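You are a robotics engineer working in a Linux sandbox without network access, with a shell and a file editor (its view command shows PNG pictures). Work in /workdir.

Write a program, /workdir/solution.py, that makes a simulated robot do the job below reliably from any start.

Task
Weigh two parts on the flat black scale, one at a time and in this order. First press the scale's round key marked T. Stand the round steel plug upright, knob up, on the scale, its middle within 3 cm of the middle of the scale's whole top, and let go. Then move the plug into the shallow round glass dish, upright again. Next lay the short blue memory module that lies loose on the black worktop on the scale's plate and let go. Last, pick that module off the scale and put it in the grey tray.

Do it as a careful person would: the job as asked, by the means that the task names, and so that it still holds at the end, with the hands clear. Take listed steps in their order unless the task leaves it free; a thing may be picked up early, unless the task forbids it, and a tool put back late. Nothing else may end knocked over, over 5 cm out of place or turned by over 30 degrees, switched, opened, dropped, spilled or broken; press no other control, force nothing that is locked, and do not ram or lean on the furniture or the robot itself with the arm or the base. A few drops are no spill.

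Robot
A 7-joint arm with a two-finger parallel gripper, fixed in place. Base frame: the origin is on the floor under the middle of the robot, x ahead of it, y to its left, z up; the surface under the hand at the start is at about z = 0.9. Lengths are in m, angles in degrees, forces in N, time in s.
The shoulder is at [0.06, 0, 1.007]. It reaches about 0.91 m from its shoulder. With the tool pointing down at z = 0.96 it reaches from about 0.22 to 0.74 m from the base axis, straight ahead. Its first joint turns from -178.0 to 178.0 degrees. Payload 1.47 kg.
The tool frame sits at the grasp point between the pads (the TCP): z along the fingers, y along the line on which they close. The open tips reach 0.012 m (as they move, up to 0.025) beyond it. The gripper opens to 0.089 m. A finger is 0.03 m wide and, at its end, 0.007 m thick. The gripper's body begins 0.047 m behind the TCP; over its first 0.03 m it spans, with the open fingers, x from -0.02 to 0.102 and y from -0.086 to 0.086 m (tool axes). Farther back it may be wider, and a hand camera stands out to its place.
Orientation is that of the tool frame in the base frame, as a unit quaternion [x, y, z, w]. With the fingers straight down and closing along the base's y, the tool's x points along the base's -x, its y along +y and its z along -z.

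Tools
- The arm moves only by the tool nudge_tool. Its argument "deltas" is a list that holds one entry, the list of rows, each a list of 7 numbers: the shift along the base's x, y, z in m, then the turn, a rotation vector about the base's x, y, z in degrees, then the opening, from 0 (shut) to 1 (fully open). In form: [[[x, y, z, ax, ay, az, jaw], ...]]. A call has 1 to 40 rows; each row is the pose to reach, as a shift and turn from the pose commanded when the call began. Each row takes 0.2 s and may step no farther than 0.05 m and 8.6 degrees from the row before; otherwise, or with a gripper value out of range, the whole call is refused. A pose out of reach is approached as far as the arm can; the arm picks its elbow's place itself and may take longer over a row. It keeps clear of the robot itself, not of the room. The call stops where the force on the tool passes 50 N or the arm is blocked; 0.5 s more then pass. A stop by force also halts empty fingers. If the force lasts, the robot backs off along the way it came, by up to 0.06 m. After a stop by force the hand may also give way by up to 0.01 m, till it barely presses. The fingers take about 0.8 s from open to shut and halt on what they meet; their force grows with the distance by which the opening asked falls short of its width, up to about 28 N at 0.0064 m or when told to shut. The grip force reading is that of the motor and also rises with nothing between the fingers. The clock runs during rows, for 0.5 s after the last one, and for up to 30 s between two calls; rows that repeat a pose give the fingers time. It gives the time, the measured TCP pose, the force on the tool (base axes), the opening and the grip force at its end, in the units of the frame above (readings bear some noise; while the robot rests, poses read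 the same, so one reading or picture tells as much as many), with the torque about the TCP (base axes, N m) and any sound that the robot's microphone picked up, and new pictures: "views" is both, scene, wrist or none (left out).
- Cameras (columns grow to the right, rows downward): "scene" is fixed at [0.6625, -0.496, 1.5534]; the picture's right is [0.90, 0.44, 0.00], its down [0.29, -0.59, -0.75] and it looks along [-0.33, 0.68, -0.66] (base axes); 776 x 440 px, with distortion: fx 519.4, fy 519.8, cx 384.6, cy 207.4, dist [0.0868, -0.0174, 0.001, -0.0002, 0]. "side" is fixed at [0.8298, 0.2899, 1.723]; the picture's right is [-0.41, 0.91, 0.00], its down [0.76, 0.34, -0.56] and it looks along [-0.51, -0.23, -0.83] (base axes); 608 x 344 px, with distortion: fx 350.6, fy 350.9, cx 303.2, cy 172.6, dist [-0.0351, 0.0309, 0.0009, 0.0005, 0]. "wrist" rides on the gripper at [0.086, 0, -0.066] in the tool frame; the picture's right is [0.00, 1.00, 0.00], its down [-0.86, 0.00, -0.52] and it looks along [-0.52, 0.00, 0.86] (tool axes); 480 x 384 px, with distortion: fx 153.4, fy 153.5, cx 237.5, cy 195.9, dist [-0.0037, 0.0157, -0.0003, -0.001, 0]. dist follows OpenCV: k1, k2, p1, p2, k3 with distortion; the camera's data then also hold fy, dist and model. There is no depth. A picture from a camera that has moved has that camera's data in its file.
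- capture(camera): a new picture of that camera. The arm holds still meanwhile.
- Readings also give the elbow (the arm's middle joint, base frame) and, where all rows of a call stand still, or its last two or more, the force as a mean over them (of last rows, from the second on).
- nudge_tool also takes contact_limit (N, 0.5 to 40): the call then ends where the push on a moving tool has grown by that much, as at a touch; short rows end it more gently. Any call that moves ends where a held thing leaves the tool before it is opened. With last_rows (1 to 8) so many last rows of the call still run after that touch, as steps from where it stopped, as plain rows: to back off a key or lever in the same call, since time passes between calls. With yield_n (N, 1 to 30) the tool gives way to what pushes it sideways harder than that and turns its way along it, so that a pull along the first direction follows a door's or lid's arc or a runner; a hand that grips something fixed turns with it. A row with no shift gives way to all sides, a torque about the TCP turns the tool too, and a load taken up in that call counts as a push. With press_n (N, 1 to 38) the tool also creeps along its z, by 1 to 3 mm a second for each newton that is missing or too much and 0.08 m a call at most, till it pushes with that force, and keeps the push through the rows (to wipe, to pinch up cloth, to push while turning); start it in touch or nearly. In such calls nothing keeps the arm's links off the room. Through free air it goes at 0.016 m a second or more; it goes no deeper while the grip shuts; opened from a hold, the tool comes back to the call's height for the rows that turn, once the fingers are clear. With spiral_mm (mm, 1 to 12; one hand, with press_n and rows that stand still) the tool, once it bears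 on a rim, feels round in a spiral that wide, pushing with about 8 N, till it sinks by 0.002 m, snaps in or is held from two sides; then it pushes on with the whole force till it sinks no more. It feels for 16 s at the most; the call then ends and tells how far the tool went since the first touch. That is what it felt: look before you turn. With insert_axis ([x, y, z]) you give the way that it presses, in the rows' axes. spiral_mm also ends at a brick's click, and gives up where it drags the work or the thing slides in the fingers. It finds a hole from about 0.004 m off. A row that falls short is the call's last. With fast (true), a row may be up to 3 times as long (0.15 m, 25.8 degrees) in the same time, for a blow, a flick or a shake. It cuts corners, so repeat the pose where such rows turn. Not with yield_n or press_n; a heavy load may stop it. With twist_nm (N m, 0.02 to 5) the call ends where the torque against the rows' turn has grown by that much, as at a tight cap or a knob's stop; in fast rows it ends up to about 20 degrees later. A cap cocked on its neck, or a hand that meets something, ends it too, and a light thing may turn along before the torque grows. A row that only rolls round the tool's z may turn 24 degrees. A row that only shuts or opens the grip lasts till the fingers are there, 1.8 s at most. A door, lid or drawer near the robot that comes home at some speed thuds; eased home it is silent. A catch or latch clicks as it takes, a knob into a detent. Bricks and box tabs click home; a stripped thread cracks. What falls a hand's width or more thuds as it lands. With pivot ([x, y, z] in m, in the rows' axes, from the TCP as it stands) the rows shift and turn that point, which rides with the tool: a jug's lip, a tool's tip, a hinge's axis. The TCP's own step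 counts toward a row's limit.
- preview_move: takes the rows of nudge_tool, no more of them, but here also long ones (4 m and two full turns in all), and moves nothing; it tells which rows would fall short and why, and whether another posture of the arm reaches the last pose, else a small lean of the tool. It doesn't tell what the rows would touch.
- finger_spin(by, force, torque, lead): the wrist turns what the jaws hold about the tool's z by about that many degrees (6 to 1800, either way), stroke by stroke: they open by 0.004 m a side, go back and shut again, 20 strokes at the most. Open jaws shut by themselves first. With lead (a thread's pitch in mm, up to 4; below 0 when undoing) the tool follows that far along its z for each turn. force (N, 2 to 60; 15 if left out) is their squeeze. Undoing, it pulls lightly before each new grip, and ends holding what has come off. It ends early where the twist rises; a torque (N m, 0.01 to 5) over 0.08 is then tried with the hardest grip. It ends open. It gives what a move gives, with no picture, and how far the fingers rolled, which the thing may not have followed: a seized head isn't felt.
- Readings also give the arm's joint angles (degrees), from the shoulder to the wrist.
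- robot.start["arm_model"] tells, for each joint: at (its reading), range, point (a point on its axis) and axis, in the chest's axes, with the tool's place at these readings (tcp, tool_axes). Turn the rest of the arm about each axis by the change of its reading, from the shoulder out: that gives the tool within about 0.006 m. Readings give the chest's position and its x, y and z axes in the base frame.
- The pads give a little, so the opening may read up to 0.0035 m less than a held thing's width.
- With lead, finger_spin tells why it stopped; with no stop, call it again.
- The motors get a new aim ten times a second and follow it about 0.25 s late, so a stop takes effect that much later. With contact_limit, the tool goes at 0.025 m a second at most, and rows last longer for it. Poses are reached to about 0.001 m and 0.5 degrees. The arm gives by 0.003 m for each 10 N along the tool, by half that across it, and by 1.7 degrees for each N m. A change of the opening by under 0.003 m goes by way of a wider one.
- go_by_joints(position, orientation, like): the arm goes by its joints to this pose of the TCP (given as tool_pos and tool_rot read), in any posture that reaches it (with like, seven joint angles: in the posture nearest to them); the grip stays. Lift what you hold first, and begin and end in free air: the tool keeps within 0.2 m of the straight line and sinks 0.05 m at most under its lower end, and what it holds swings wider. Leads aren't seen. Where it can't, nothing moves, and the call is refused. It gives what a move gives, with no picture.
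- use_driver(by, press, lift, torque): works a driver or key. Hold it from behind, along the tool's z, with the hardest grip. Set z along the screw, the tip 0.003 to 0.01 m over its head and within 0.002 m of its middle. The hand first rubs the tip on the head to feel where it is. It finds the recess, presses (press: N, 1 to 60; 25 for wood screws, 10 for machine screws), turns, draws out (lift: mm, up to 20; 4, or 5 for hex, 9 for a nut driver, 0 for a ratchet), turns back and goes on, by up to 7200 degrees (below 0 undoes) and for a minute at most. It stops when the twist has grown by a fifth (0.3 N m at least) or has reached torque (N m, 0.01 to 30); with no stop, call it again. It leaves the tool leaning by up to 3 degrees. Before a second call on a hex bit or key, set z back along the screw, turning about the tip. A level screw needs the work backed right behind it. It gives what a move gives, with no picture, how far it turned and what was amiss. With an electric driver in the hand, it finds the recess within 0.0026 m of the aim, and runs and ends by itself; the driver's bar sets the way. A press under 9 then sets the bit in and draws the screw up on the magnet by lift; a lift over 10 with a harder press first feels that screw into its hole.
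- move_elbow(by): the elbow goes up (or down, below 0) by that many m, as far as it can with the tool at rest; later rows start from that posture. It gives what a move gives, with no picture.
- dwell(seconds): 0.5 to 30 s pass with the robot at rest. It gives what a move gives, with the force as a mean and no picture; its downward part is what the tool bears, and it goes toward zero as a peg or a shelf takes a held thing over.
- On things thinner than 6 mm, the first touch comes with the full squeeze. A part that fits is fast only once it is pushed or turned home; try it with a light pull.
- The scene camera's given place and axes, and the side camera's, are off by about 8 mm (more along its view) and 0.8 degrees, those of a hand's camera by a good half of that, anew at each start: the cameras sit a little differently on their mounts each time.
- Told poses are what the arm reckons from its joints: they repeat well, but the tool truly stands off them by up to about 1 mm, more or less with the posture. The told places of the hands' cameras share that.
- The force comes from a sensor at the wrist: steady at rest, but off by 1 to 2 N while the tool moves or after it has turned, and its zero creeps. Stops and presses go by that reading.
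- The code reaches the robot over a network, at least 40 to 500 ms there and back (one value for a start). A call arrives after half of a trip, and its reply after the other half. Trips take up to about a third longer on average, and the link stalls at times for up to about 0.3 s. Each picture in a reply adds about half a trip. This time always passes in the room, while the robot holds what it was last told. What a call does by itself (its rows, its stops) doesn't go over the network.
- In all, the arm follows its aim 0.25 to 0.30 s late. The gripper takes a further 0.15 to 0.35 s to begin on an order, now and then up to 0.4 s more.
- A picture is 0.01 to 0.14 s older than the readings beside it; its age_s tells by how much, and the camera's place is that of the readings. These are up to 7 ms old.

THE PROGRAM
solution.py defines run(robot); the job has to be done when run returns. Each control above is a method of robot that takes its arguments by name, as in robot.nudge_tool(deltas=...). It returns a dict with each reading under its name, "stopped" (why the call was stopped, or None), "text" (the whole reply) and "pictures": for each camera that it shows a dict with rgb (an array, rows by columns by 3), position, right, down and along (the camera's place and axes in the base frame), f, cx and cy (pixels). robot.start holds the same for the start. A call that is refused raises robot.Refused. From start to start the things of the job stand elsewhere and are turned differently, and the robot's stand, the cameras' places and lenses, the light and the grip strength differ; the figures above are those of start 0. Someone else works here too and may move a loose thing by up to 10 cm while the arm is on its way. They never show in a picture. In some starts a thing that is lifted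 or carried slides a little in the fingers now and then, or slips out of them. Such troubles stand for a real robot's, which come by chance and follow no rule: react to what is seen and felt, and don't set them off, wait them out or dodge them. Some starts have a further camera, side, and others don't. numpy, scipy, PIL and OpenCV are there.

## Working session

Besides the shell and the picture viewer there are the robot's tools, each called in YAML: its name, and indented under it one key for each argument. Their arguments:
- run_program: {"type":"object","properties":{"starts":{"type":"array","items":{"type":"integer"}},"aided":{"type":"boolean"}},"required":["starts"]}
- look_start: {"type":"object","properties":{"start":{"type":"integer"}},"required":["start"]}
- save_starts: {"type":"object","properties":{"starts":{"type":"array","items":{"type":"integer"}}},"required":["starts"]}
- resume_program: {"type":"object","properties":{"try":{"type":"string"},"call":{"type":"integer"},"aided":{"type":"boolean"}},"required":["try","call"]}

Start 0 reads:
time_s: 0.0
tool_pos: [0.344, 0.4083, 1.1459]
tool_rot: [0.0, 1.0, 0.0, 0.0]
force: [0.0, 0.0, 0.0]
moment: [0.0, 0.0, 0.0]
opening: 0.0888
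gripper_force: 0.0
joint angles: [54.2, 6.4, 1.1, 79.7, -0.1, 93.9, -124.7]
elbow: [0.1089, 0.0689, 1.292]
chest position: [-0.0, -0.0001, 1.0069]
chest axes: [[1.0, 0.0, 0.0], [0.0, 1.0, 0.0], [0.0, 0.0, 1.0]]
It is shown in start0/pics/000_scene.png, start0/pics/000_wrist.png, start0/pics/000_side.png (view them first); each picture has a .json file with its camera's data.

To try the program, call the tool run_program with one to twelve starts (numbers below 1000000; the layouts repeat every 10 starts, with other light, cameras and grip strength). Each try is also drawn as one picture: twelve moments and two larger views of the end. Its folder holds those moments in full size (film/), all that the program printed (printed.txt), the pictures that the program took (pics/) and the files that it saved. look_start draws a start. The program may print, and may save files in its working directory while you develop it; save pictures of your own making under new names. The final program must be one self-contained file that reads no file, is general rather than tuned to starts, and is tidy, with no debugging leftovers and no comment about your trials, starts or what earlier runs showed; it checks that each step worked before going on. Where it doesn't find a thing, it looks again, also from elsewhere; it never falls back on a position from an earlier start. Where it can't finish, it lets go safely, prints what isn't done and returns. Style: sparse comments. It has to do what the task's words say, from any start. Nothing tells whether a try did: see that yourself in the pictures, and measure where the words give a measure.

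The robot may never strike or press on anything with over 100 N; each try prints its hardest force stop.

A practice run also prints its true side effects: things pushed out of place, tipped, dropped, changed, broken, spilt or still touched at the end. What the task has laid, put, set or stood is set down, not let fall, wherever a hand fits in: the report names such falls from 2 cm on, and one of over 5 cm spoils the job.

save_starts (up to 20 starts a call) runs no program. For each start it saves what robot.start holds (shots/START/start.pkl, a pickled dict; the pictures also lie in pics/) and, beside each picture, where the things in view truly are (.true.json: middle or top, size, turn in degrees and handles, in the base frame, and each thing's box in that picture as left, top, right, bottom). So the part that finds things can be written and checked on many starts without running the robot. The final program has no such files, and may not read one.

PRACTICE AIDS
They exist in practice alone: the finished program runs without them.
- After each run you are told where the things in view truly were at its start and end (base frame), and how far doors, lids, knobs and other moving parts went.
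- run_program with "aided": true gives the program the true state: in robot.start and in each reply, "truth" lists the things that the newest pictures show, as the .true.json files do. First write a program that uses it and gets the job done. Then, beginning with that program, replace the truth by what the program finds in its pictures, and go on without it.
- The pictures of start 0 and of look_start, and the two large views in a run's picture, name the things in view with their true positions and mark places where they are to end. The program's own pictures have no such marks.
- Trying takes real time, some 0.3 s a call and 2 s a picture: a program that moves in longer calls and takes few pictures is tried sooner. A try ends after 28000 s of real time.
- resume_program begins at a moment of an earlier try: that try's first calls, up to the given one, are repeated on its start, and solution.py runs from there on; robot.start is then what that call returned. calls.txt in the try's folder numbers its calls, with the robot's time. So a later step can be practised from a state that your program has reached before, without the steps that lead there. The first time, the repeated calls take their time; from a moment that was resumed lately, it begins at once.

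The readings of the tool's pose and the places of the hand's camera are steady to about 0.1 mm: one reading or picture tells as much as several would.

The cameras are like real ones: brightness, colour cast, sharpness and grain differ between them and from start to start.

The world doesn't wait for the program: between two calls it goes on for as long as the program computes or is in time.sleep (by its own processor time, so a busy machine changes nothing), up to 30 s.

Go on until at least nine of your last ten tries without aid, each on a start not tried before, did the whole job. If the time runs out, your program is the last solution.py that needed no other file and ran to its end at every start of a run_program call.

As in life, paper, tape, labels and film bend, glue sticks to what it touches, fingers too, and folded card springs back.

```bash
cd /workdir; ls -laR . | head -50; cat start0/pics/*.json; nproc; python3 -c "import cv2, scipy, numpy; print(cv2.__version__, scipy.__version__, numpy.__version__)"; python3 --version; pip list 2>/dev/null
```

```text
.:
total 16
drwxr-xr-x  4 agent agent 4096 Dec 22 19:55 .
drwxr-xr-x 22 root  root  4096 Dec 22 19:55 ..
drwxr-xr-x  2 agent agent 4096 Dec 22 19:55 pics
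drwxr-xr-x  3 agent agent 4096 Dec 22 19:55 start0

./pics:
total 8
drwxr-xr-x 2 agent agent 4096 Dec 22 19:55 .
drwxr-xr-x 4 agent agent 4096 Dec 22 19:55 ..

./start0:
total 12
drwxr-xr-x 3 agent agent 4096 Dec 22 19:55 .
drwxr-xr-x 4 agent agent 4096 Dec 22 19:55 ..
drwxr-xr-x 2 agent agent 4096 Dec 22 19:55 pics

./start0/pics:
total 1112
drwxr-xr-x 2 agent agent   4096 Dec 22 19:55 .
drwxr-xr-x 3 agent agent   4096 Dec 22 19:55 ..
-rw-r--r-- 1 agent agent    275 Jan  1  1970 000_scene.json
-rw-r--r-- 1 agent agent 495307 Jan  1  1970 000_scene.png
-rw-r--r-- 1 agent agent    275 Jan  1  1970 000_side.json
-rw-r--r-- 1 agent agent 319147 Jan  1  1970 000_side.png
-rw-r--r-- 1 agent agent    274 Jan  1  1970 000_wrist.json
-rw-r--r-- 1 agent agent 301951 Jan  1  1970 000_wrist.png
{"position": [0.6625, -0.496, 1.5534], "right": [0.8988, 0.4384, 0.0], "down": [0.2891, -0.5928, -0.7517], "along": [-0.3295, 0.6756, -0.6595], "f": 519.4, "cx": 384.6, "cy": 207.4, "fy": 519.8, "dist": [0.0868, -0.0174, 0.001, -0.0002, 0], "model": "radial", "age_s": 0.039}{"position": [0.8298, 0.2899, 1.723], "right": [-0.4126, 0.9109, 0.0], "down": [0.7555, 0.3422, -0.5587], "along": [-0.5089, -0.2305, -0.8294], "f": 350.6, "cx": 303.2, "cy": 172.6, "fy": 350.9, "dist": [-0.0351, 0.0309, 0.0009, 0.0005, 0], "model": "radial", "age_s": 0.029}{"position": [0.2578, 0.409, 1.2108], "right": [-0.0008, 1.0, 0.0013], "down": [0.8559, -0.0001, 0.5172], "along": [0.5172, 0.0015, -0.8559], "f": 153.4, "cx": 237.5, "cy": 195.9, "fy": 153.5, "dist": [-0.0037, 0.0157, -0.0003, -0.001, 0], "model": "radial", "age_s": 0.041}2
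4.12.0 1.16.1 2.3.5
Python 3.13.15
```

View /workdir/start0/pics/000_scene.png

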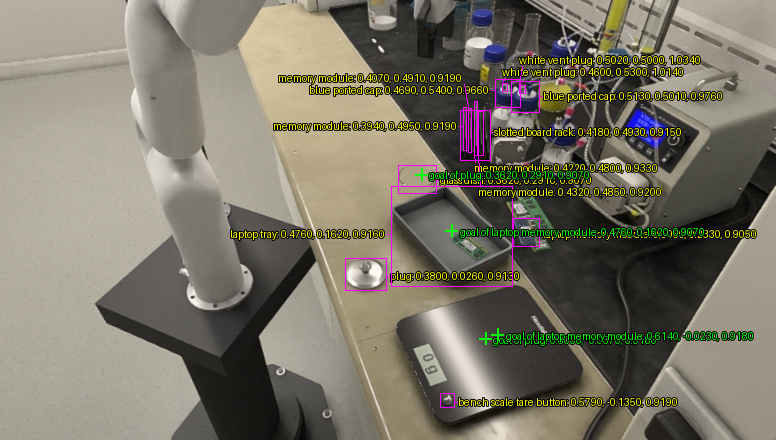

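View /workdir/start0/pics/000_wrist.png

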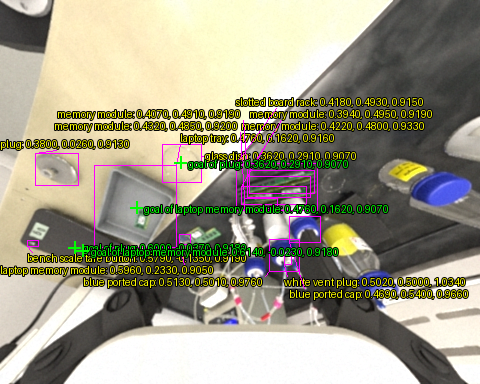

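View /workdir/start0/pics/000_side.png

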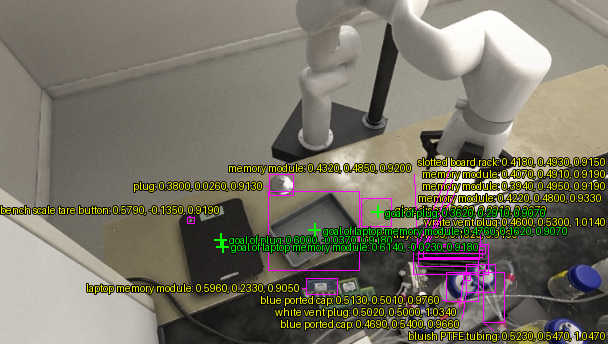

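save_starts:
  starts: [0,1,2,3,4,5,6,7,8,9,10,11,12,13,14,15,16,17,18,19]

```text
shots/0: start.pkl, pics/000_scene.true.json, pics/000_wrist.true.json, pics/000_side.true.json
shots/1: start.pkl, pics/000_scene.true.json, pics/000_wrist.true.json, pics/000_side.true.json
shots/2: start.pkl, pics/000_scene.true.json, pics/000_wrist.true.json, pics/000_side.true.json
shots/3: start.pkl, pics/000_scene.true.json, pics/000_wrist.true.json, pics/000_side.true.json
shots/4: start.pkl, pics/000_scene.true.json, pics/000_wrist.true.json, pics/000_side.true.json
shots/5: start.pkl, pics/000_scene.true.json, pics/000_wrist.true.json, pics/000_side.true.json
shots/6: start.pkl, pics/000_scene.true.json, pics/000_wrist.true.json, pics/000_side.true.json
shots/7: start.pkl, pics/000_scene.true.json, pics/000_wrist.true.json, pics/000_side.true.json
shots/8: start.pkl, pics/000_scene.true.json, pics/000_wrist.true.json, pics/000_side.true.json
shots/9: start.pkl, pics/000_scene.true.json, pics/000_wrist.true.json, pics/000_side.true.json
shots/10: start.pkl, pics/000_scene.true.json, pics/000_wrist.true.json, pics/000_side.true.json
shots/11: start.pkl, pics/000_scene.true.json, pics/000_wrist.true.json, pics/000_side.true.json
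shots/12: start.pkl, pics/000_scene.true.json, pics/000_wrist.true.json, pics/000_side.true.json
shots/13: start.pkl, pics/000_scene.true.json, pics/000_wrist.true.json, pics/000_side.true.json
shots/14: start.pkl, pics/000_scene.true.json, pics/000_wrist.true.json, pics/000_side.true.json
shots/15: start.pkl, pics/000_scene.true.json, pics/000_wrist.true.json, pics/000_side.true.json
shots/16: start.pkl, pics/000_scene.true.json, pics/000_wrist.true.json, pics/000_side.true.json
shots/17: start.pkl, pics/000_scene.true.json, pics/000_wrist.true.json, pics/000_side.true.json
shots/18: start.pkl, pics/000_scene.true.json, pics/000_wrist.true.json, pics/000_side.true.json
shots/19: start.pkl, pics/000_scene.true.json, pics/000_wrist.true.json, pics/000_side.true.json
```

```bash
cd /workdir; ls -R shots/0; cat shots/0/pics/000_scene.true.json; echo; python3 -c "
import pickle
d=pickle.load(open('shots/0/start.pkl','rb'))
for k,v in d.items():
    if k=='pictures':
        for c,p in v.items(): print(c,{a:(b if a!='rgb' else b.shape) for a,b in p.items()})
    else: print(k,repr(v))
"
```

```text
shots/0:
pics
start.pkl

shots/0/pics:
000_scene.json
000_scene.png
000_scene.true.json
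000_side.json
000_side.png
000_side.true.json
000_wrist.json
000_wrist.png
000_wrist.true.json
{"time_s": 0.0, "things": [{"name": "bench scale tare button", "centre": [0.579, -0.135, 0.919], "handles": [[0.579, -0.135, 0.921]], "moves": "slides", "axis": [0.0, 0.0, -1.0], "now": -0.0, "shut_open": [0.0, 0.002], "box": [440, 393, 454, 407]}, {"name": "plug", "centre": [0.38, 0.026, 0.913], "size": [0.068, 0.068, 0.027], "yaw": -108.0, "tilt": 0, "foot_top_z": [0.9, 0.927], "handles": [[0.38, 0.026, 0.922]], "box": [345, 258, 386, 290]}, {"name": "bench scale pan", "top": [0.614, -0.023, 0.918], "size": [0.146, 0.14], "yaw": -45.0}, {"name": "glass dish", "centre": [0.362, 0.291, 0.907], "size": [0.076, 0.076, 0.015], "yaw": 13.0, "tilt": 0, "foot_top_z": [0.9, 0.915], "box": [398, 165, 436, 193]}, {"name": "laptop memory module", "centre": [0.596, 0.233, 0.905], "size": [0.068, 0.03, 0.003], "yaw": 117.0, "tilt": 2, "foot_top_z": [0.902, 0.907], "box": [513, 218, 539, 246]}, {"name": "laptop tray", "centre": [0.476, 0.162, 0.916], "size": [0.19, 0.124, 0.032], "yaw": 146.0, "tilt": 0, "foot_top_z": [0.9, 0.932], "box": [391, 186, 512, 286]}, {"name": "white vent plug", "centre": [0.46, 0.53, 1.014], "size": [0.009, 0.009, 0.013], "yaw": -45.0, "tilt": 0, "foot_top_z": [1.008, 1.021], "box": [502, 83, 507, 91]}, {"name": "white vent plug", "centre": [0.502, 0.5, 1.034], "size": [0.009, 0.009, 0.013], "yaw": -45.0, "tilt": 0, "foot_top_z": [1.027, 1.04], "box": [519, 85, 525, 93]}, {"name": "blue ported cap", "centre": [0.513, 0.501, 0.976], "size": [0.052, 0.052, 0.136], "yaw": -45.0, "tilt": 0, "foot_top_z": [0.908, 1.044], "box": [511, 81, 539, 112]}, {"name": "blue ported cap", "centre": [0.469, 0.54, 0.966], "size": [0.052, 0.052, 0.118], "yaw": -45.0, "tilt": 0, "foot_top_z":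 [0.907, 1.025], "box": [495, 79, 520, 107]}, {"name": "memory module", "centre": [0.422, 0.48, 0.933], "size": [0.133, 0.03, 0.003], "yaw": -71.0, "tilt": 90, "foot_top_z": [0.904, 0.963], "box": [474, 101, 477, 155]}, {"name": "bluish PTFE tubing", "centre": [0.523, 0.547, 1.047], "corners": [[0.575, 0.56, 1.067], [0.475, 0.533, 1.024], [0.475, 0.533, 1.024], [0.575, 0.56, 1.067]], "top_z": 1.067}, {"name": "memory module", "centre": [0.394, 0.495, 0.919], "size": [0.133, 0.03, 0.003], "yaw": -71.0, "tilt": 90, "foot_top_z": [0.904, 0.934], "box": [463, 107, 466, 150]}, {"name": "memory module", "centre": [0.407, 0.491, 0.919], "size": [0.133, 0.03, 0.003], "yaw": -71.0, "tilt": 90, "foot_top_z": [0.904, 0.934], "box": [468, 108, 471, 152]}, {"name": "memory module", "centre": [0.432, 0.485, 0.92], "size": [0.133, 0.032, 0.003], "yaw": -71.0, "tilt": 90, "foot_top_z": [0.904, 0.936], "box": [478, 111, 483, 155]}, {"name": "slotted board rack", "centre": [0.418, 0.493, 0.915], "size": [0.169, 0.061, 0.031], "yaw": -71.0, "tilt": 0, "foot_top_z": [0.9, 0.931], "box": [460, 110, 490, 160]}]}
stopped None
text 'time_s: 0.0\ntool_pos: [0.344, 0.4083, 1.1459]\ntool_rot: [0.0, 1.0, 0.0, 0.0]\nforce: [0.0, 0.0, 0.0]\nmoment: [0.0, 0.0, 0.0]\nopening: 0.0888\ngripper_force: 0.0\njoint angles: [54.2, 6.4, 1.1, 79.7, -0.1, 93.9, -124.7]\nelbow: [0.1089, 0.0689, 1.292]\nchest position: [-0.0, -0.0001, 1.0069]\nchest axes: [[1.0, 0.0, 0.0], [0.0, 1.0, 0.0], [0.0, 0.0, 1.0]]'
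time_s 0.0
tool_pos [0.344, 0.4083, 1.1459]
tool_rot [0.0, 1.0, 0.0, 0.0]
force [0.0, 0.0, 0.0]
moment [0.0, 0.0, 0.0]
opening 0.0888
gripper_force 0.0
joint angles [54.2, 6.4, 1.1, 79.7, -0.1, 93.9, -124.7]
elbow [0.1089, 0.0689, 1.292]
chest position [-0.0, -0.0001, 1.0069]
chest axes [[1.0, 0.0, 0.0], [0.0, 1.0, 0.0], [0.0, 0.0, 1.0]]
scene {'position': array([ 0.6625, -0.496 ,  1.5534]), 'right': array([0.8988, 0.4384, 0.    ]), 'down': array([ 0.2891, -0.5928, -0.7517]), 'along': array([-0.3295,  0.6756, -0.6595]), 'f': 519.4, 'cx': 384.6, 'cy': 207.4, 'fy': 519.8, 'dist': array([ 0.0868, -0.0174,  0.001 , -0.0002,  0.    ]), 'model': 'radial', 'age_s': 0.039, 'rgb': (440, 776, 3)}
wrist {'position': array([0.2578, 0.409 , 1.2108]), 'right': array([-8.0e-04,  1.0e+00,  1.3e-03]), 'down': array([ 8.559e-01, -1.000e-04,  5.172e-01]), 'along': array([ 0.5172,  0.0015, -0.8559]), 'f': 153.4, 'cx': 237.5, 'cy': 195.9, 'fy': 153.5, 'dist': array([-0.0037,  0.0157, -0.0003, -0.001 ,  0.    ]), 'model': 'radial', 'age_s': 0.041, 'rgb': (384, 480, 3)}
side {'position': array([0.8298, 0.2899, 1.723 ]), 'right': array([-0.4126,  0.9109,  0.    ]), 'down': array([ 0.7555,  0.3422, -0.5587]), 'along': array([-0.5089, -0.2305, -0.8294]), 'f': 350.6, 'cx': 303.2, 'cy': 172.6, 'fy': 350.9, 'dist': array([-0.0351,  0.0309,  0.0009,  0.0005,  0.    ]), 'model': 'radial', 'age_s': 0.029, 'rgb': (344, 608, 3)}
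arm_model {'at': [54.21, 6.41, 1.07, 79.72, -0.12, 93.85, -124.74], 'range': [[-175.0, 175.0], [-116.0, 118.0], [-175.0, 175.0], [-3.0, 181.0], [-175.0, 175.0], [-95.0, 178.0], [-175.0, 175.0]], 'point': [[0.06, 0.0, 0.0], [0.06, 0.0, 0.0], [0.0791, 0.0265, 0.2912], [0.1088, 0.0694, 0.2853], [0.3007, 0.3459, 0.3857], [0.3007, 0.3459, 0.3857], [0.344, 0.4083, 0.2888]], 'axis': [[0.0, 0.0, 1.0], [-0.8112, 0.5848, 0.0], [0.0653, 0.0906, 0.9937], [-0.8219, 0.5696, 0.0021], [0.5685, 0.8199, 0.0675], [-0.8218, 0.5698, 0.0], [0.0001, 0.0002, -1.0]], 'slides': [False, False, False, False, False, False, False], 'tcp': [0.344, 0.4084, 0.139], 'tool_axes': [[-1.0, -0.0002, -0.0001], [-0.0002, 1.0, 0.0002], [0.0001, 0.0002, -1.0]]}
```

```bash
cd /workdir; cat > tools.py <<'E'
import pickle, json, numpy as np, cv2, glob
def load(s): return pickle.load(open(f'/workdir/shots/{s}/start.pkl','rb'))
def truth(s):
    out={}
    for c in ('scene','wrist','side'):
        try: t=json.load(open(f'/workdir/shots/{s}/pics/000_{c}.true.json'))
        except FileNotFoundError: continue
        for th in t['things']:
            k=th['name']; 
            key=(k,tuple(th.get('centre',th.get('top'))))
            out.setdefault(key,th)
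    return list(out.values())
E
python3 -c "
from tools import *
for s in range(20):
    d=load(s); print('---',s,d['tool_pos'],d['tool_rot'],list(d['pictures']), d['pictures']['scene']['position'], d['pictures']['scene']['rgb'].shape, d['pictures']['scene']['f'],d['pictures']['wrist']['rgb'].shape, d['pictures']['wrist']['f'])
    for t in truth(s):
        if t['name'] in ('plug','bench scale tare button','bench scale pan','glass dish','laptop memory module','laptop tray','slotted board rack') :
            print('  ',t['name'],t.get('centre',t.get('top')),t.get('size'),t.get('yaw'),t.get('tilt'),t.get('foot_top_z'))
    print('  ',set(t['name'] for t in truth(s)))
"

```

```text
--- 0 [0.344, 0.4083, 1.1459] [0.0, 1.0, 0.0, 0.0] ['scene', 'wrist', 'side'] [ 0.6625 -0.496   1.5534] (440, 776, 3) 519.4 (384, 480, 3) 153.4
   bench scale tare button [0.579, -0.135, 0.919] None None None None
   plug [0.38, 0.026, 0.913] [0.068, 0.068, 0.027] -108.0 0 [0.9, 0.927]
   bench scale pan [0.614, -0.023, 0.918] [0.146, 0.14] -45.0 None None
   glass dish [0.362, 0.291, 0.907] [0.076, 0.076, 0.015] 13.0 0 [0.9, 0.915]
   laptop memory module [0.596, 0.233, 0.905] [0.068, 0.03, 0.003] 117.0 2 [0.902, 0.907]
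   laptop tray [0.476, 0.162, 0.916] [0.19, 0.124, 0.032] 146.0 0 [0.9, 0.932]
   slotted board rack [0.418, 0.493, 0.915] [0.169, 0.061, 0.031] -71.0 0 [0.9, 0.931]
   {'blue ported cap', 'laptop memory module', 'glass dish', 'bluish PTFE tubing', 'white vent plug', 'plug', 'slotted board rack', 'bench scale tare button', 'laptop tray', 'memory module', 'bench scale pan'}
--- 1 [0.3961, 0.239, 1.1998] [-0.001, 1.0, 0.0, -0.001] ['scene', 'wrist', 'side'] [ 0.9083 -0.3881  1.4859] (440, 776, 3) 557.8 (384, 480, 3) 153.4
   bench scale tare button [0.614, -0.029, 0.919] None None None None
   plug [0.37, 0.174, 0.913] [0.068, 0.068, 0.027] 146.0 0 [0.9, 0.927]
   bench scale pan [0.649, 0.084, 0.918] [0.146, 0.14] -45.0 None None
   glass dish [0.209, 0.327, 0.907] [0.076, 0.076, 0.015] 162.0 0 [0.9, 0.915]
   laptop memory module [0.631, 0.339, 0.905] [0.068, 0.03, 0.003] 117.0 2 [0.902, 0.907]
   laptop tray [0.45, 0.293, 0.916] [0.19, 0.124, 0.032] 147.0 0 [0.9, 0.932]
   laptop memory module [0.49, 0.289, 0.905] [0.068, 0.03, 0.002] 154.0 0 [0.904, 0.906]
   {'laptop memory module', 'thin PTFE tubing', 'glass dish', 'bench scale', 'white vent plug', 'plug', 'flow cell', 'thick silicone tubing', 'bench scale tare button', 'laptop tray', 'memory module', 'bench scale pan'}
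--- 2 [0.3767, 0.106, 1.1797] [-0.001, 1.0, 0.001, 0.0] ['scene', 'wrist', 'side'] [0.5618 0.63   1.6456] (440, 776, 3) 564.0 (384, 480, 3) 153.4
   bench scale tare button [0.615, -0.099, 0.919] None None None None
   plug [0.403, 0.038, 0.913] [0.068, 0.068, 0.027] -64.0 0 [0.9, 0.927]
   bench scale pan [0.649, 0.013, 0.918] [0.146, 0.14] -45.0 None None
   glass dish [0.352, 0.126, 0.907] [0.076, 0.076, 0.015] 137.0 0 [0.9, 0.915]
   laptop memory module [0.631, 0.268, 0.905] [0.068, 0.03, 0.003] 117.0 2 [0.902, 0.907]
   laptop tray [0.425, 0.241, 0.916] [0.19, 0.124, 0.032] -45.0 0 [0.9, 0.932]
   laptop memory module [0.386, 0.253, 0.905] [0.068, 0.03, 0.002] -38.0 0 [0.904, 0.906]
   {'laptop memory module', 'glass dish', 'bench scale', 'plug', 'thick silicone tubing', 'bench scale tare button', 'laptop tray', 'memory module', 'bench scale pan'}
--- 3 [0.3602, -0.0078, 1.2147] [0.001, 1.0, -0.001, 0.002] ['scene', 'wrist', 'side'] [0.5951 0.8722 1.4865] (440, 776, 3) 609.2 (384, 480, 3) 153.4
   bench scale tare button [0.65, -0.064, 0.919] None None None None
   plug [0.501, 0.059, 0.913] [0.068, 0.068, 0.027] -129.0 0 [0.9, 0.927]
   bench scale pan [0.684, 0.048, 0.918] [0.146, 0.14] -45.0 None None
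   glass dish [0.334, 0.26, 0.907] [0.076, 0.076, 0.015] -64.0 0 [0.9, 0.915]
   laptop memory module [0.666, 0.304, 0.905] [0.068, 0.03, 0.003] 117.0 2 [0.902, 0.907]
   laptop tray [0.516, 0.219, 0.916] [0.19, 0.124, 0.032] -45.0 0 [0.9, 0.932]
   laptop memory module [0.478, 0.231, 0.905] [0.068, 0.03, 0.002] -38.0 0 [0.904, 0.906]
   {'laptop memory module', 'glass dish', 'bench scale', 'plug', 'bench scale tare button', 'laptop tray', 'bench scale pan'}
--- 4 [0.3772, 0.1049, 1.1339] [-0.001, 1.0, 0.0, 0.0] ['scene', 'wrist', 'side'] [0.7223 0.486  1.7522] (440, 776, 3) 566.9 (384, 480, 3) 153.4
   bench scale tare button [0.615, -0.17, 0.919] None None None None
   plug [0.418, -0.019, 0.913] [0.068, 0.068, 0.027] 57.0 0 [0.9, 0.927]
   bench scale pan [0.649, -0.058, 0.918] [0.146, 0.14] -45.0 None None
   glass dish [0.268, 0.231, 0.907] [0.076, 0.076, 0.015] -164.0 0 [0.9, 0.915]
   laptop memory module [0.631, 0.198, 0.905] [0.068, 0.03, 0.003] 117.0 2 [0.902, 0.907]
   laptop tray [0.496, 0.127, 0.916] [0.19, 0.124, 0.032] -26.0 0 [0.9, 0.932]
   laptop memory module [0.455, 0.126, 0.905] [0.068, 0.03, 0.002] -19.0 0 [0.904, 0.906]
   {'laptop memory module', 'thin PTFE tubing', 'glass dish', 'bench scale', 'white vent plug', 'plug', 'flow cell', 'luer collar', 'thick silicone tubing', 'bench scale tare button', 'laptop tray', 'memory module', 'bench scale pan'}
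--- 5 [0.4017, -0.1195, 1.1427] [-0.001, 1.0, 0.0, 0.0] ['scene', 'wrist', 'side'] [0.7755 0.5459 1.6632] (440, 776, 3) 535.0 (384, 480, 3) 153.4
   bench scale tare button [0.579, -0.135, 0.919] None None None None
   plug [0.344, 0.025, 0.913] [0.068, 0.068, 0.027] -91.0 0 [0.9, 0.927]
   bench scale pan [0.614, -0.022, 0.918] [0.146, 0.14] -45.0 None None
   glass dish [0.237, 0.269, 0.907] [0.076, 0.076, 0.015] 66.0 0 [0.9, 0.915]
   laptop memory module [0.596, 0.233, 0.905] [0.068, 0.03, 0.003] 117.0 2 [0.902, 0.907]
   laptop tray [0.466, 0.142, 0.916] [0.19, 0.124, 0.032] 107.0 0 [0.9, 0.932]
   laptop memory module [0.494, 0.114, 0.905] [0.068, 0.03, 0.002] 114.0 0 [0.904, 0.906]
   {'laptop memory module', 'glass dish', 'bench scale', 'pump plug', 'plug', 'bench scale tare button', 'laptop tray', 'bench scale pan'}
--- 6 [0.3295, 0.3242, 1.2004] [0.001, 1.0, 0.0, -0.001] ['scene', 'wrist', 'side'] [ 0.8623 -0.4547  1.5203] (440, 776, 3) 570.4 (384, 480, 3) 153.4
   bench scale tare button [0.65, -0.064, 0.919] None None None None
   plug [0.429, 0.079, 0.913] [0.068, 0.068, 0.027] 143.0 0 [0.9, 0.927]
   bench scale pan [0.684, 0.048, 0.918] [0.146, 0.14] -45.0 None None
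   glass dish [0.291, 0.235, 0.907] [0.076, 0.076, 0.015] -8.0 0 [0.9, 0.915]
   laptop memory module [0.667, 0.303, 0.905] [0.068, 0.03, 0.003] 117.0 2 [0.902, 0.907]
   laptop tray [0.516, 0.219, 0.916] [0.19, 0.124, 0.032] -45.0 0 [0.9, 0.932]
   laptop memory module [0.478, 0.231, 0.905] [0.068, 0.03, 0.002] -38.0 0 [0.904, 0.906]
   {'blue ported cap', 'laptop memory module', 'glass dish', 'bluish PTFE tubing', 'white vent plug', 'plug', 'flow cell', 'thick silicone tubing', 'bench scale tare button', 'laptop tray', 'memory module', 'bench scale pan'}
--- 7 [0.2702, 0.3276, 1.1284] [-0.001, 1.0, 0.0, 0.0] ['scene', 'wrist', 'side'] [ 0.7305 -0.7771  1.7273] (440, 776, 3) 609.2 (384, 480, 3) 153.4
   bench scale tare button [0.614, -0.029, 0.919] None None None None
   plug [0.27, 0.231, 0.913] [0.068, 0.068, 0.027] 132.0 0 [0.9, 0.927]
   bench scale pan [0.649, 0.084, 0.918] [0.146, 0.14] -45.0 None None
   glass dish [0.389, 0.401, 0.907] [0.076, 0.076, 0.015] 145.0 0 [0.9, 0.915]
   laptop memory module [0.631, 0.339, 0.905] [0.068, 0.03, 0.003] 117.0 2 [0.902, 0.907]
   laptop tray [0.481, 0.255, 0.916] [0.19, 0.124, 0.032] -45.0 0 [0.9, 0.932]
   laptop memory module [0.442, 0.267, 0.905] [0.068, 0.03, 0.002] -38.0 0 [0.904, 0.906]
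   slotted board rack [0.453, 0.6, 0.915] [0.169, 0.061, 0.031] -71.0 0 [0.9, 0.931]
   {'laptop memory module', 'glass dish', 'bluish PTFE tubing', 'white vent plug', 'plug', 'flow cell', 'slotted board rack', 'bench scale tare button', 'laptop tray', 'memory module', 'bench scale pan'}
--- 8 [0.3736, -0.183, 1.1431] [0.0, 1.0, 0.0, 0.0] ['scene', 'wrist', 'side'] [0.7221 0.728  1.6943] (440, 776, 3) 599.1 (384, 480, 3) 153.4
   bench scale tare button [0.685, -0.1, 0.919] None None None None
   plug [0.485, 0.049, 0.913] [0.068, 0.068, 0.027] -34.0 0 [0.9, 0.927]
   bench scale pan [0.72, 0.013, 0.918] [0.146, 0.14] -45.0 None None
   glass dish [0.251, 0.292, 0.907] [0.076, 0.076, 0.015] -13.0 0 [0.9, 0.915]
   laptop memory module [0.702, 0.268, 0.905] [0.068, 0.03, 0.003] 117.0 2 [0.902, 0.907]
   laptop tray [0.523, 0.214, 0.916] [0.19, 0.124, 0.032] -40.0 0 [0.9, 0.932]
   {'laptop memory module', 'glass dish', 'bench scale', 'plug', 'bench scale tare button', 'laptop tray', 'bench scale pan'}
--- 9 [0.3909, -0.021, 1.1549] [0.0, 1.0, 0.0, 0.0] ['scene', 'wrist', 'side'] [0.0819 0.8395 1.567 ] (440, 776, 3) 609.2 (384, 480, 3) 153.4
   bench scale tare button [0.579, -0.135, 0.919] None None None None
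   plug [0.338, 0.03, 0.913] [0.068, 0.068, 0.027] 30.0 0 [0.9, 0.927]
   bench scale pan [0.614, -0.022, 0.918] [0.146, 0.14] -45.0 None None
   glass dish [0.137, 0.232, 0.907] [0.076, 0.076, 0.015] 40.0 0 [0.9, 0.915]
   laptop memory module [0.596, 0.233, 0.905] [0.068, 0.03, 0.003] 117.0 2 [0.902, 0.907]
   laptop tray [0.445, 0.149, 0.916] [0.19, 0.124, 0.032] -45.0 0 [0.9, 0.932]
   laptop memory module [0.407, 0.161, 0.905] [0.068, 0.03, 0.002] -38.0 0 [0.904, 0.906]
   {'laptop memory module', 'glass dish', 'bench scale', 'pump plug', 'plug', 'bench scale tare button', 'laptop tray', 'memory module', 'bench scale pan'}
--- 10 [0.4133, -0.1664, 1.1493] [0.0, 1.0, 0.0, 0.0] ['scene', 'wrist', 'side'] [0.3318 0.5978 1.6987] (440, 776, 3) 547.6 (384, 480, 3) 153.4
   bench scale tare button [0.579, -0.135, 0.919] None None None None
   plug [0.38, 0.026, 0.913] [0.068, 0.068, 0.027] -108.0 0 [0.9, 0.927]
   bench scale pan [0.614, -0.022, 0.918] [0.146, 0.14] -45.0 None None
   glass dish [0.362, 0.291, 0.907] [0.076, 0.076, 0.015] 13.0 0 [0.9, 0.915]
   laptop memory module [0.596, 0.233, 0.905] [0.068, 0.03, 0.003] 117.0 2 [0.902, 0.907]
   laptop tray [0.476, 0.162, 0.916] [0.19, 0.124, 0.032] 146.0 0 [0.9, 0.932]
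   laptop memory module [0.516, 0.158, 0.905] [0.068, 0.03, 0.002] 153.0 0 [0.904, 0.906]
   {'laptop memory module', 'glass dish', 'bench scale', 'pump plug', 'plug', 'bench scale tare button', 'laptop tray', 'bench scale pan'}
--- 11 [0.3904, 0.2344, 1.2079] [0.0, 1.0, 0.0, 0.0] ['scene', 'wrist', 'side'] [-0.2877  0.5564  1.4811] (440, 776, 3) 553.1 (384, 480, 3) 153.4
   bench scale tare button [0.614, -0.029, 0.919] None None None None
   plug [0.37, 0.174, 0.913] [0.068, 0.068, 0.027] 146.0 0 [0.9, 0.927]
   bench scale pan [0.649, 0.084, 0.918] [0.146, 0.14] -45.0 None None
   glass dish [0.209, 0.327, 0.907] [0.076, 0.076, 0.015] 162.0 0 [0.9, 0.915]
   laptop memory module [0.631, 0.339, 0.905] [0.068, 0.03, 0.003] 117.0 2 [0.902, 0.907]
   laptop tray [0.45, 0.293, 0.916] [0.19, 0.124, 0.032] 147.0 0 [0.9, 0.932]
   laptop memory module [0.49, 0.289, 0.905] [0.068, 0.03, 0.002] 154.0 0 [0.904, 0.906]
   {'laptop memory module', 'thin PTFE tubing', 'glass dish', 'bench scale', 'white vent plug', 'plug', 'flow cell', 'thick silicone tubing', 'luer collar', 'bench scale tare button', 'laptop tray', 'memory module', 'bench scale pan'}
--- 12 [0.3956, 0.2403, 1.1979] [-0.001, 1.0, 0.0, 0.0] ['scene', 'wrist', 'side'] [ 0.3702 -0.5665  1.5104] (440, 776, 3) 609.2 (384, 480, 3) 153.4
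   bench scale tare button [0.615, -0.099, 0.919] None None None None
   plug [0.403, 0.038, 0.913] [0.068, 0.068, 0.027] -64.0 0 [0.9, 0.927]
   bench scale pan [0.649, 0.013, 0.918] [0.146, 0.14] -45.0 None None
   glass dish [0.352, 0.126, 0.907] [0.076, 0.076, 0.015] 137.0 0 [0.9, 0.915]
   laptop memory module [0.631, 0.268, 0.905] [0.068, 0.03, 0.003] 117.0 2 [0.902, 0.907]
   laptop tray [0.425, 0.241, 0.916] [0.19, 0.124, 0.032] -45.0 0 [0.9, 0.932]
   laptop memory module [0.386, 0.253, 0.905] [0.068, 0.03, 0.002] -38.0 0 [0.904, 0.906]
   {'blue ported cap', 'laptop memory module', 'thin PTFE tubing', 'glass dish', 'white vent plug', 'plug', 'flow cell', 'luer collar', 'bench scale tare button', 'laptop tray', 'memory module', 'bench scale pan'}
--- 13 [0.3002, 0.1113, 1.2101] [0.0, 1.0, -0.001, 0.0] ['scene', 'wrist', 'side'] [ 0.6784 -0.3136  1.7239] (440, 776, 3) 551.6 (384, 480, 3) 153.4
   bench scale tare button [0.65, -0.064, 0.919] None None None None
   plug [0.501, 0.059, 0.913] [0.068, 0.068, 0.027] -129.0 0 [0.9, 0.927]
   bench scale pan [0.684, 0.048, 0.918] [0.146, 0.14] -45.0 None None
   glass dish [0.334, 0.26, 0.907] [0.076, 0.076, 0.015] -64.0 0 [0.9, 0.915]
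   laptop memory module [0.666, 0.304, 0.905] [0.068, 0.03, 0.003] 117.0 2 [0.902, 0.907]
   laptop tray [0.516, 0.219, 0.916] [0.19, 0.124, 0.032] -45.0 0 [0.9, 0.932]
   laptop memory module [0.478, 0.231, 0.905] [0.068, 0.03, 0.002] -38.0 0 [0.904, 0.906]
   {'laptop memory module', 'glass dish', 'plug', 'bench scale tare button', 'laptop tray', 'bench scale pan'}
--- 14 [0.3875, -0.0554, 1.1334] [0.001, 1.0, 0.002, 0.0] ['scene', 'wrist', 'side'] [0.4269 0.5974 1.7403] (440, 776, 3) 609.2 (384, 480, 3) 153.4
   bench scale tare button [0.615, -0.17, 0.919] None None None None
   plug [0.418, -0.019, 0.913] [0.068, 0.068, 0.027] 57.0 0 [0.9, 0.927]
   bench scale pan [0.649, -0.058, 0.918] [0.146, 0.14] -45.0 None None
   glass dish [0.268, 0.231, 0.907] [0.076, 0.076, 0.015] -164.0 0 [0.9, 0.915]
   laptop memory module [0.631, 0.198, 0.905] [0.068, 0.03, 0.003] 117.0 2 [0.902, 0.907]
   laptop tray [0.496, 0.127, 0.916] [0.19, 0.124, 0.032] -26.0 0 [0.9, 0.932]
   laptop memory module [0.455, 0.126, 0.905] [0.068, 0.03, 0.002] -19.0 0 [0.904, 0.906]
   {'laptop memory module', 'glass dish', 'bench scale', 'plug', 'bench scale tare button', 'laptop tray', 'memory module', 'bench scale pan'}
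--- 15 [0.3763, 0.1087, 1.1085] [0.0, 1.0, 0.0, 0.0] ['scene', 'wrist', 'side'] [ 0.5595 -0.5966  1.4849] (440, 776, 3) 561.4 (384, 480, 3) 153.4
   bench scale tare button [0.579, -0.135, 0.919] None None None None
   plug [0.344, 0.025, 0.913] [0.068, 0.068, 0.027] -91.0 0 [0.9, 0.927]
   bench scale pan [0.614, -0.022, 0.918] [0.146, 0.14] -45.0 None None
   glass dish [0.237, 0.269, 0.907] [0.076, 0.076, 0.015] 66.0 0 [0.9, 0.915]
   laptop memory module [0.596, 0.233, 0.905] [0.068, 0.03, 0.003] 117.0 2 [0.902, 0.907]
   laptop tray [0.466, 0.142, 0.916] [0.19, 0.124, 0.032] 107.0 0 [0.9, 0.932]
   laptop memory module [0.494, 0.114, 0.905] [0.068, 0.03, 0.002] 114.0 0 [0.904, 0.906]
   {'laptop memory module', 'thin PTFE tubing', 'glass dish', 'bench scale', 'plug', 'flow cell', 'luer collar', 'thick silicone tubing', 'bench scale tare button', 'laptop tray', 'memory module', 'bench scale pan'}
--- 16 [0.4494, -0.1548, 1.1747] [0.0, 1.0, 0.0, 0.0] ['scene', 'wrist', 'side'] [ 0.8933 -0.3995  1.5596] (440, 776, 3) 565.0 (384, 480, 3) 153.4
   bench scale tare button [0.65, -0.064, 0.919] None None None None
   plug [0.428, 0.079, 0.913] [0.068, 0.068, 0.027] 144.0 0 [0.9, 0.927]
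   bench scale pan [0.684, 0.048, 0.918] [0.146, 0.14] -45.0 None None
   glass dish [0.291, 0.235, 0.907] [0.076, 0.076, 0.015] -8.0 0 [0.9, 0.915]
   laptop memory module [0.666, 0.304, 0.905] [0.068, 0.03, 0.003] 117.0 2 [0.902, 0.907]
   laptop tray [0.516, 0.219, 0.916] [0.19, 0.124, 0.032] -45.0 0 [0.9, 0.932]
   {'laptop memory module', 'glass dish', 'bench scale', 'pump plug', 'plug', 'bench scale tare button', 'laptop tray', 'bench scale pan'}
--- 17 [0.358, 0.2435, 1.1952] [-0.001, 1.0, 0.0, 0.0] ['scene', 'wrist', 'side'] [ 0.7369 -0.4632  2.029 ] (440, 776, 3) 609.2 (384, 480, 3) 153.4
   bench scale tare button [0.614, -0.029, 0.919] None None None None
   plug [0.27, 0.231, 0.913] [0.068, 0.068, 0.027] 132.0 0 [0.9, 0.927]
   bench scale pan [0.649, 0.084, 0.918] [0.146, 0.14] -45.0 None None
   glass dish [0.389, 0.401, 0.907] [0.076, 0.076, 0.015] 145.0 0 [0.9, 0.915]
   laptop memory module [0.631, 0.339, 0.905] [0.068, 0.03, 0.003] 117.0 2 [0.902, 0.907]
   laptop tray [0.481, 0.255, 0.916] [0.19, 0.124, 0.032] -45.0 0 [0.9, 0.932]
   laptop memory module [0.442, 0.267, 0.905] [0.068, 0.03, 0.002] -38.0 0 [0.904, 0.906]
   {'blue ported cap', 'laptop memory module', 'glass dish', 'bench scale', 'white vent plug', 'plug', 'flow cell', 'luer collar', 'bench scale tare button', 'laptop tray', 'memory module', 'bench scale pan'}
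--- 18 [0.4521, 0.0989, 1.134] [0.0, 1.0, 0.0, 0.0] ['scene', 'wrist', 'side'] [0.0331 0.7533 1.6125] (440, 776, 3) 559.4 (384, 480, 3) 153.4
   bench scale tare button [0.685, -0.099, 0.919] None None None None
   plug [0.485, 0.05, 0.913] [0.068, 0.068, 0.027] -34.0 0 [0.9, 0.927]
   bench scale pan [0.72, 0.013, 0.918] [0.146, 0.14] -45.0 None None
   glass dish [0.251, 0.292, 0.907] [0.076, 0.076, 0.015] -13.0 0 [0.9, 0.915]
   laptop memory module [0.702, 0.268, 0.905] [0.068, 0.03, 0.003] 117.0 2 [0.902, 0.907]
   laptop tray [0.522, 0.214, 0.916] [0.19, 0.124, 0.032] -40.0 0 [0.9, 0.932]
   laptop memory module [0.483, 0.223, 0.905] [0.068, 0.03, 0.002] -33.0 0 [0.904, 0.906]
   {'laptop memory module', 'thin PTFE tubing', 'glass dish', 'bench scale', 'plug', 'flow cell', 'luer collar', 'thick silicone tubing', 'bench scale tare button', 'laptop tray', 'memory module', 'bench scale pan'}
--- 19 [0.2989, 0.1153, 1.2001] [0.0, 1.0, 0.0, 0.0] ['scene', 'wrist', 'side'] [0.0586 0.8251 1.5744] (440, 776, 3) 609.2 (384, 480, 3) 153.4
   bench scale tare button [0.579, -0.135, 0.919] None None None None
   plug [0.338, 0.03, 0.913] [0.068, 0.068, 0.027] 30.0 0 [0.9, 0.927]
   bench scale pan [0.614, -0.022, 0.918] [0.146, 0.14] -45.0 None None
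   glass dish [0.137, 0.232, 0.907] [0.076, 0.076, 0.015] 40.0 0 [0.9, 0.915]
   laptop memory module [0.596, 0.233, 0.905] [0.068, 0.03, 0.003] 117.0 2 [0.902, 0.907]
   laptop tray [0.445, 0.149, 0.916] [0.19, 0.124, 0.032] -45.0 0 [0.9, 0.932]
   laptop memory module [0.407, 0.161, 0.905] [0.068, 0.03, 0.002] -38.0 0 [0.904, 0.906]
   {'laptop memory module', 'glass dish', 'bench scale', 'plug', 'luer collar', 'thick silicone tubing', 'bench scale tare button', 'laptop tray', 'memory module', 'luer socket', 'bench scale pan'}
```

```bash
cd /workdir; mkdir -p v; python3 -c "
from tools import *
for n,rng in enumerate([range(0,6),range(6,12),range(12,18)]):
    ims=[cv2.resize(load(s)['pictures']['scene']['rgb'][:,:,::-1],(776,440)) for s in rng]
    cv2.imwrite(f'v/scenes{n}.png',np.vstack([np.hstack(ims[i:i+2]) for i in (0,2,4)]))
"

```

```text
(no output)
```

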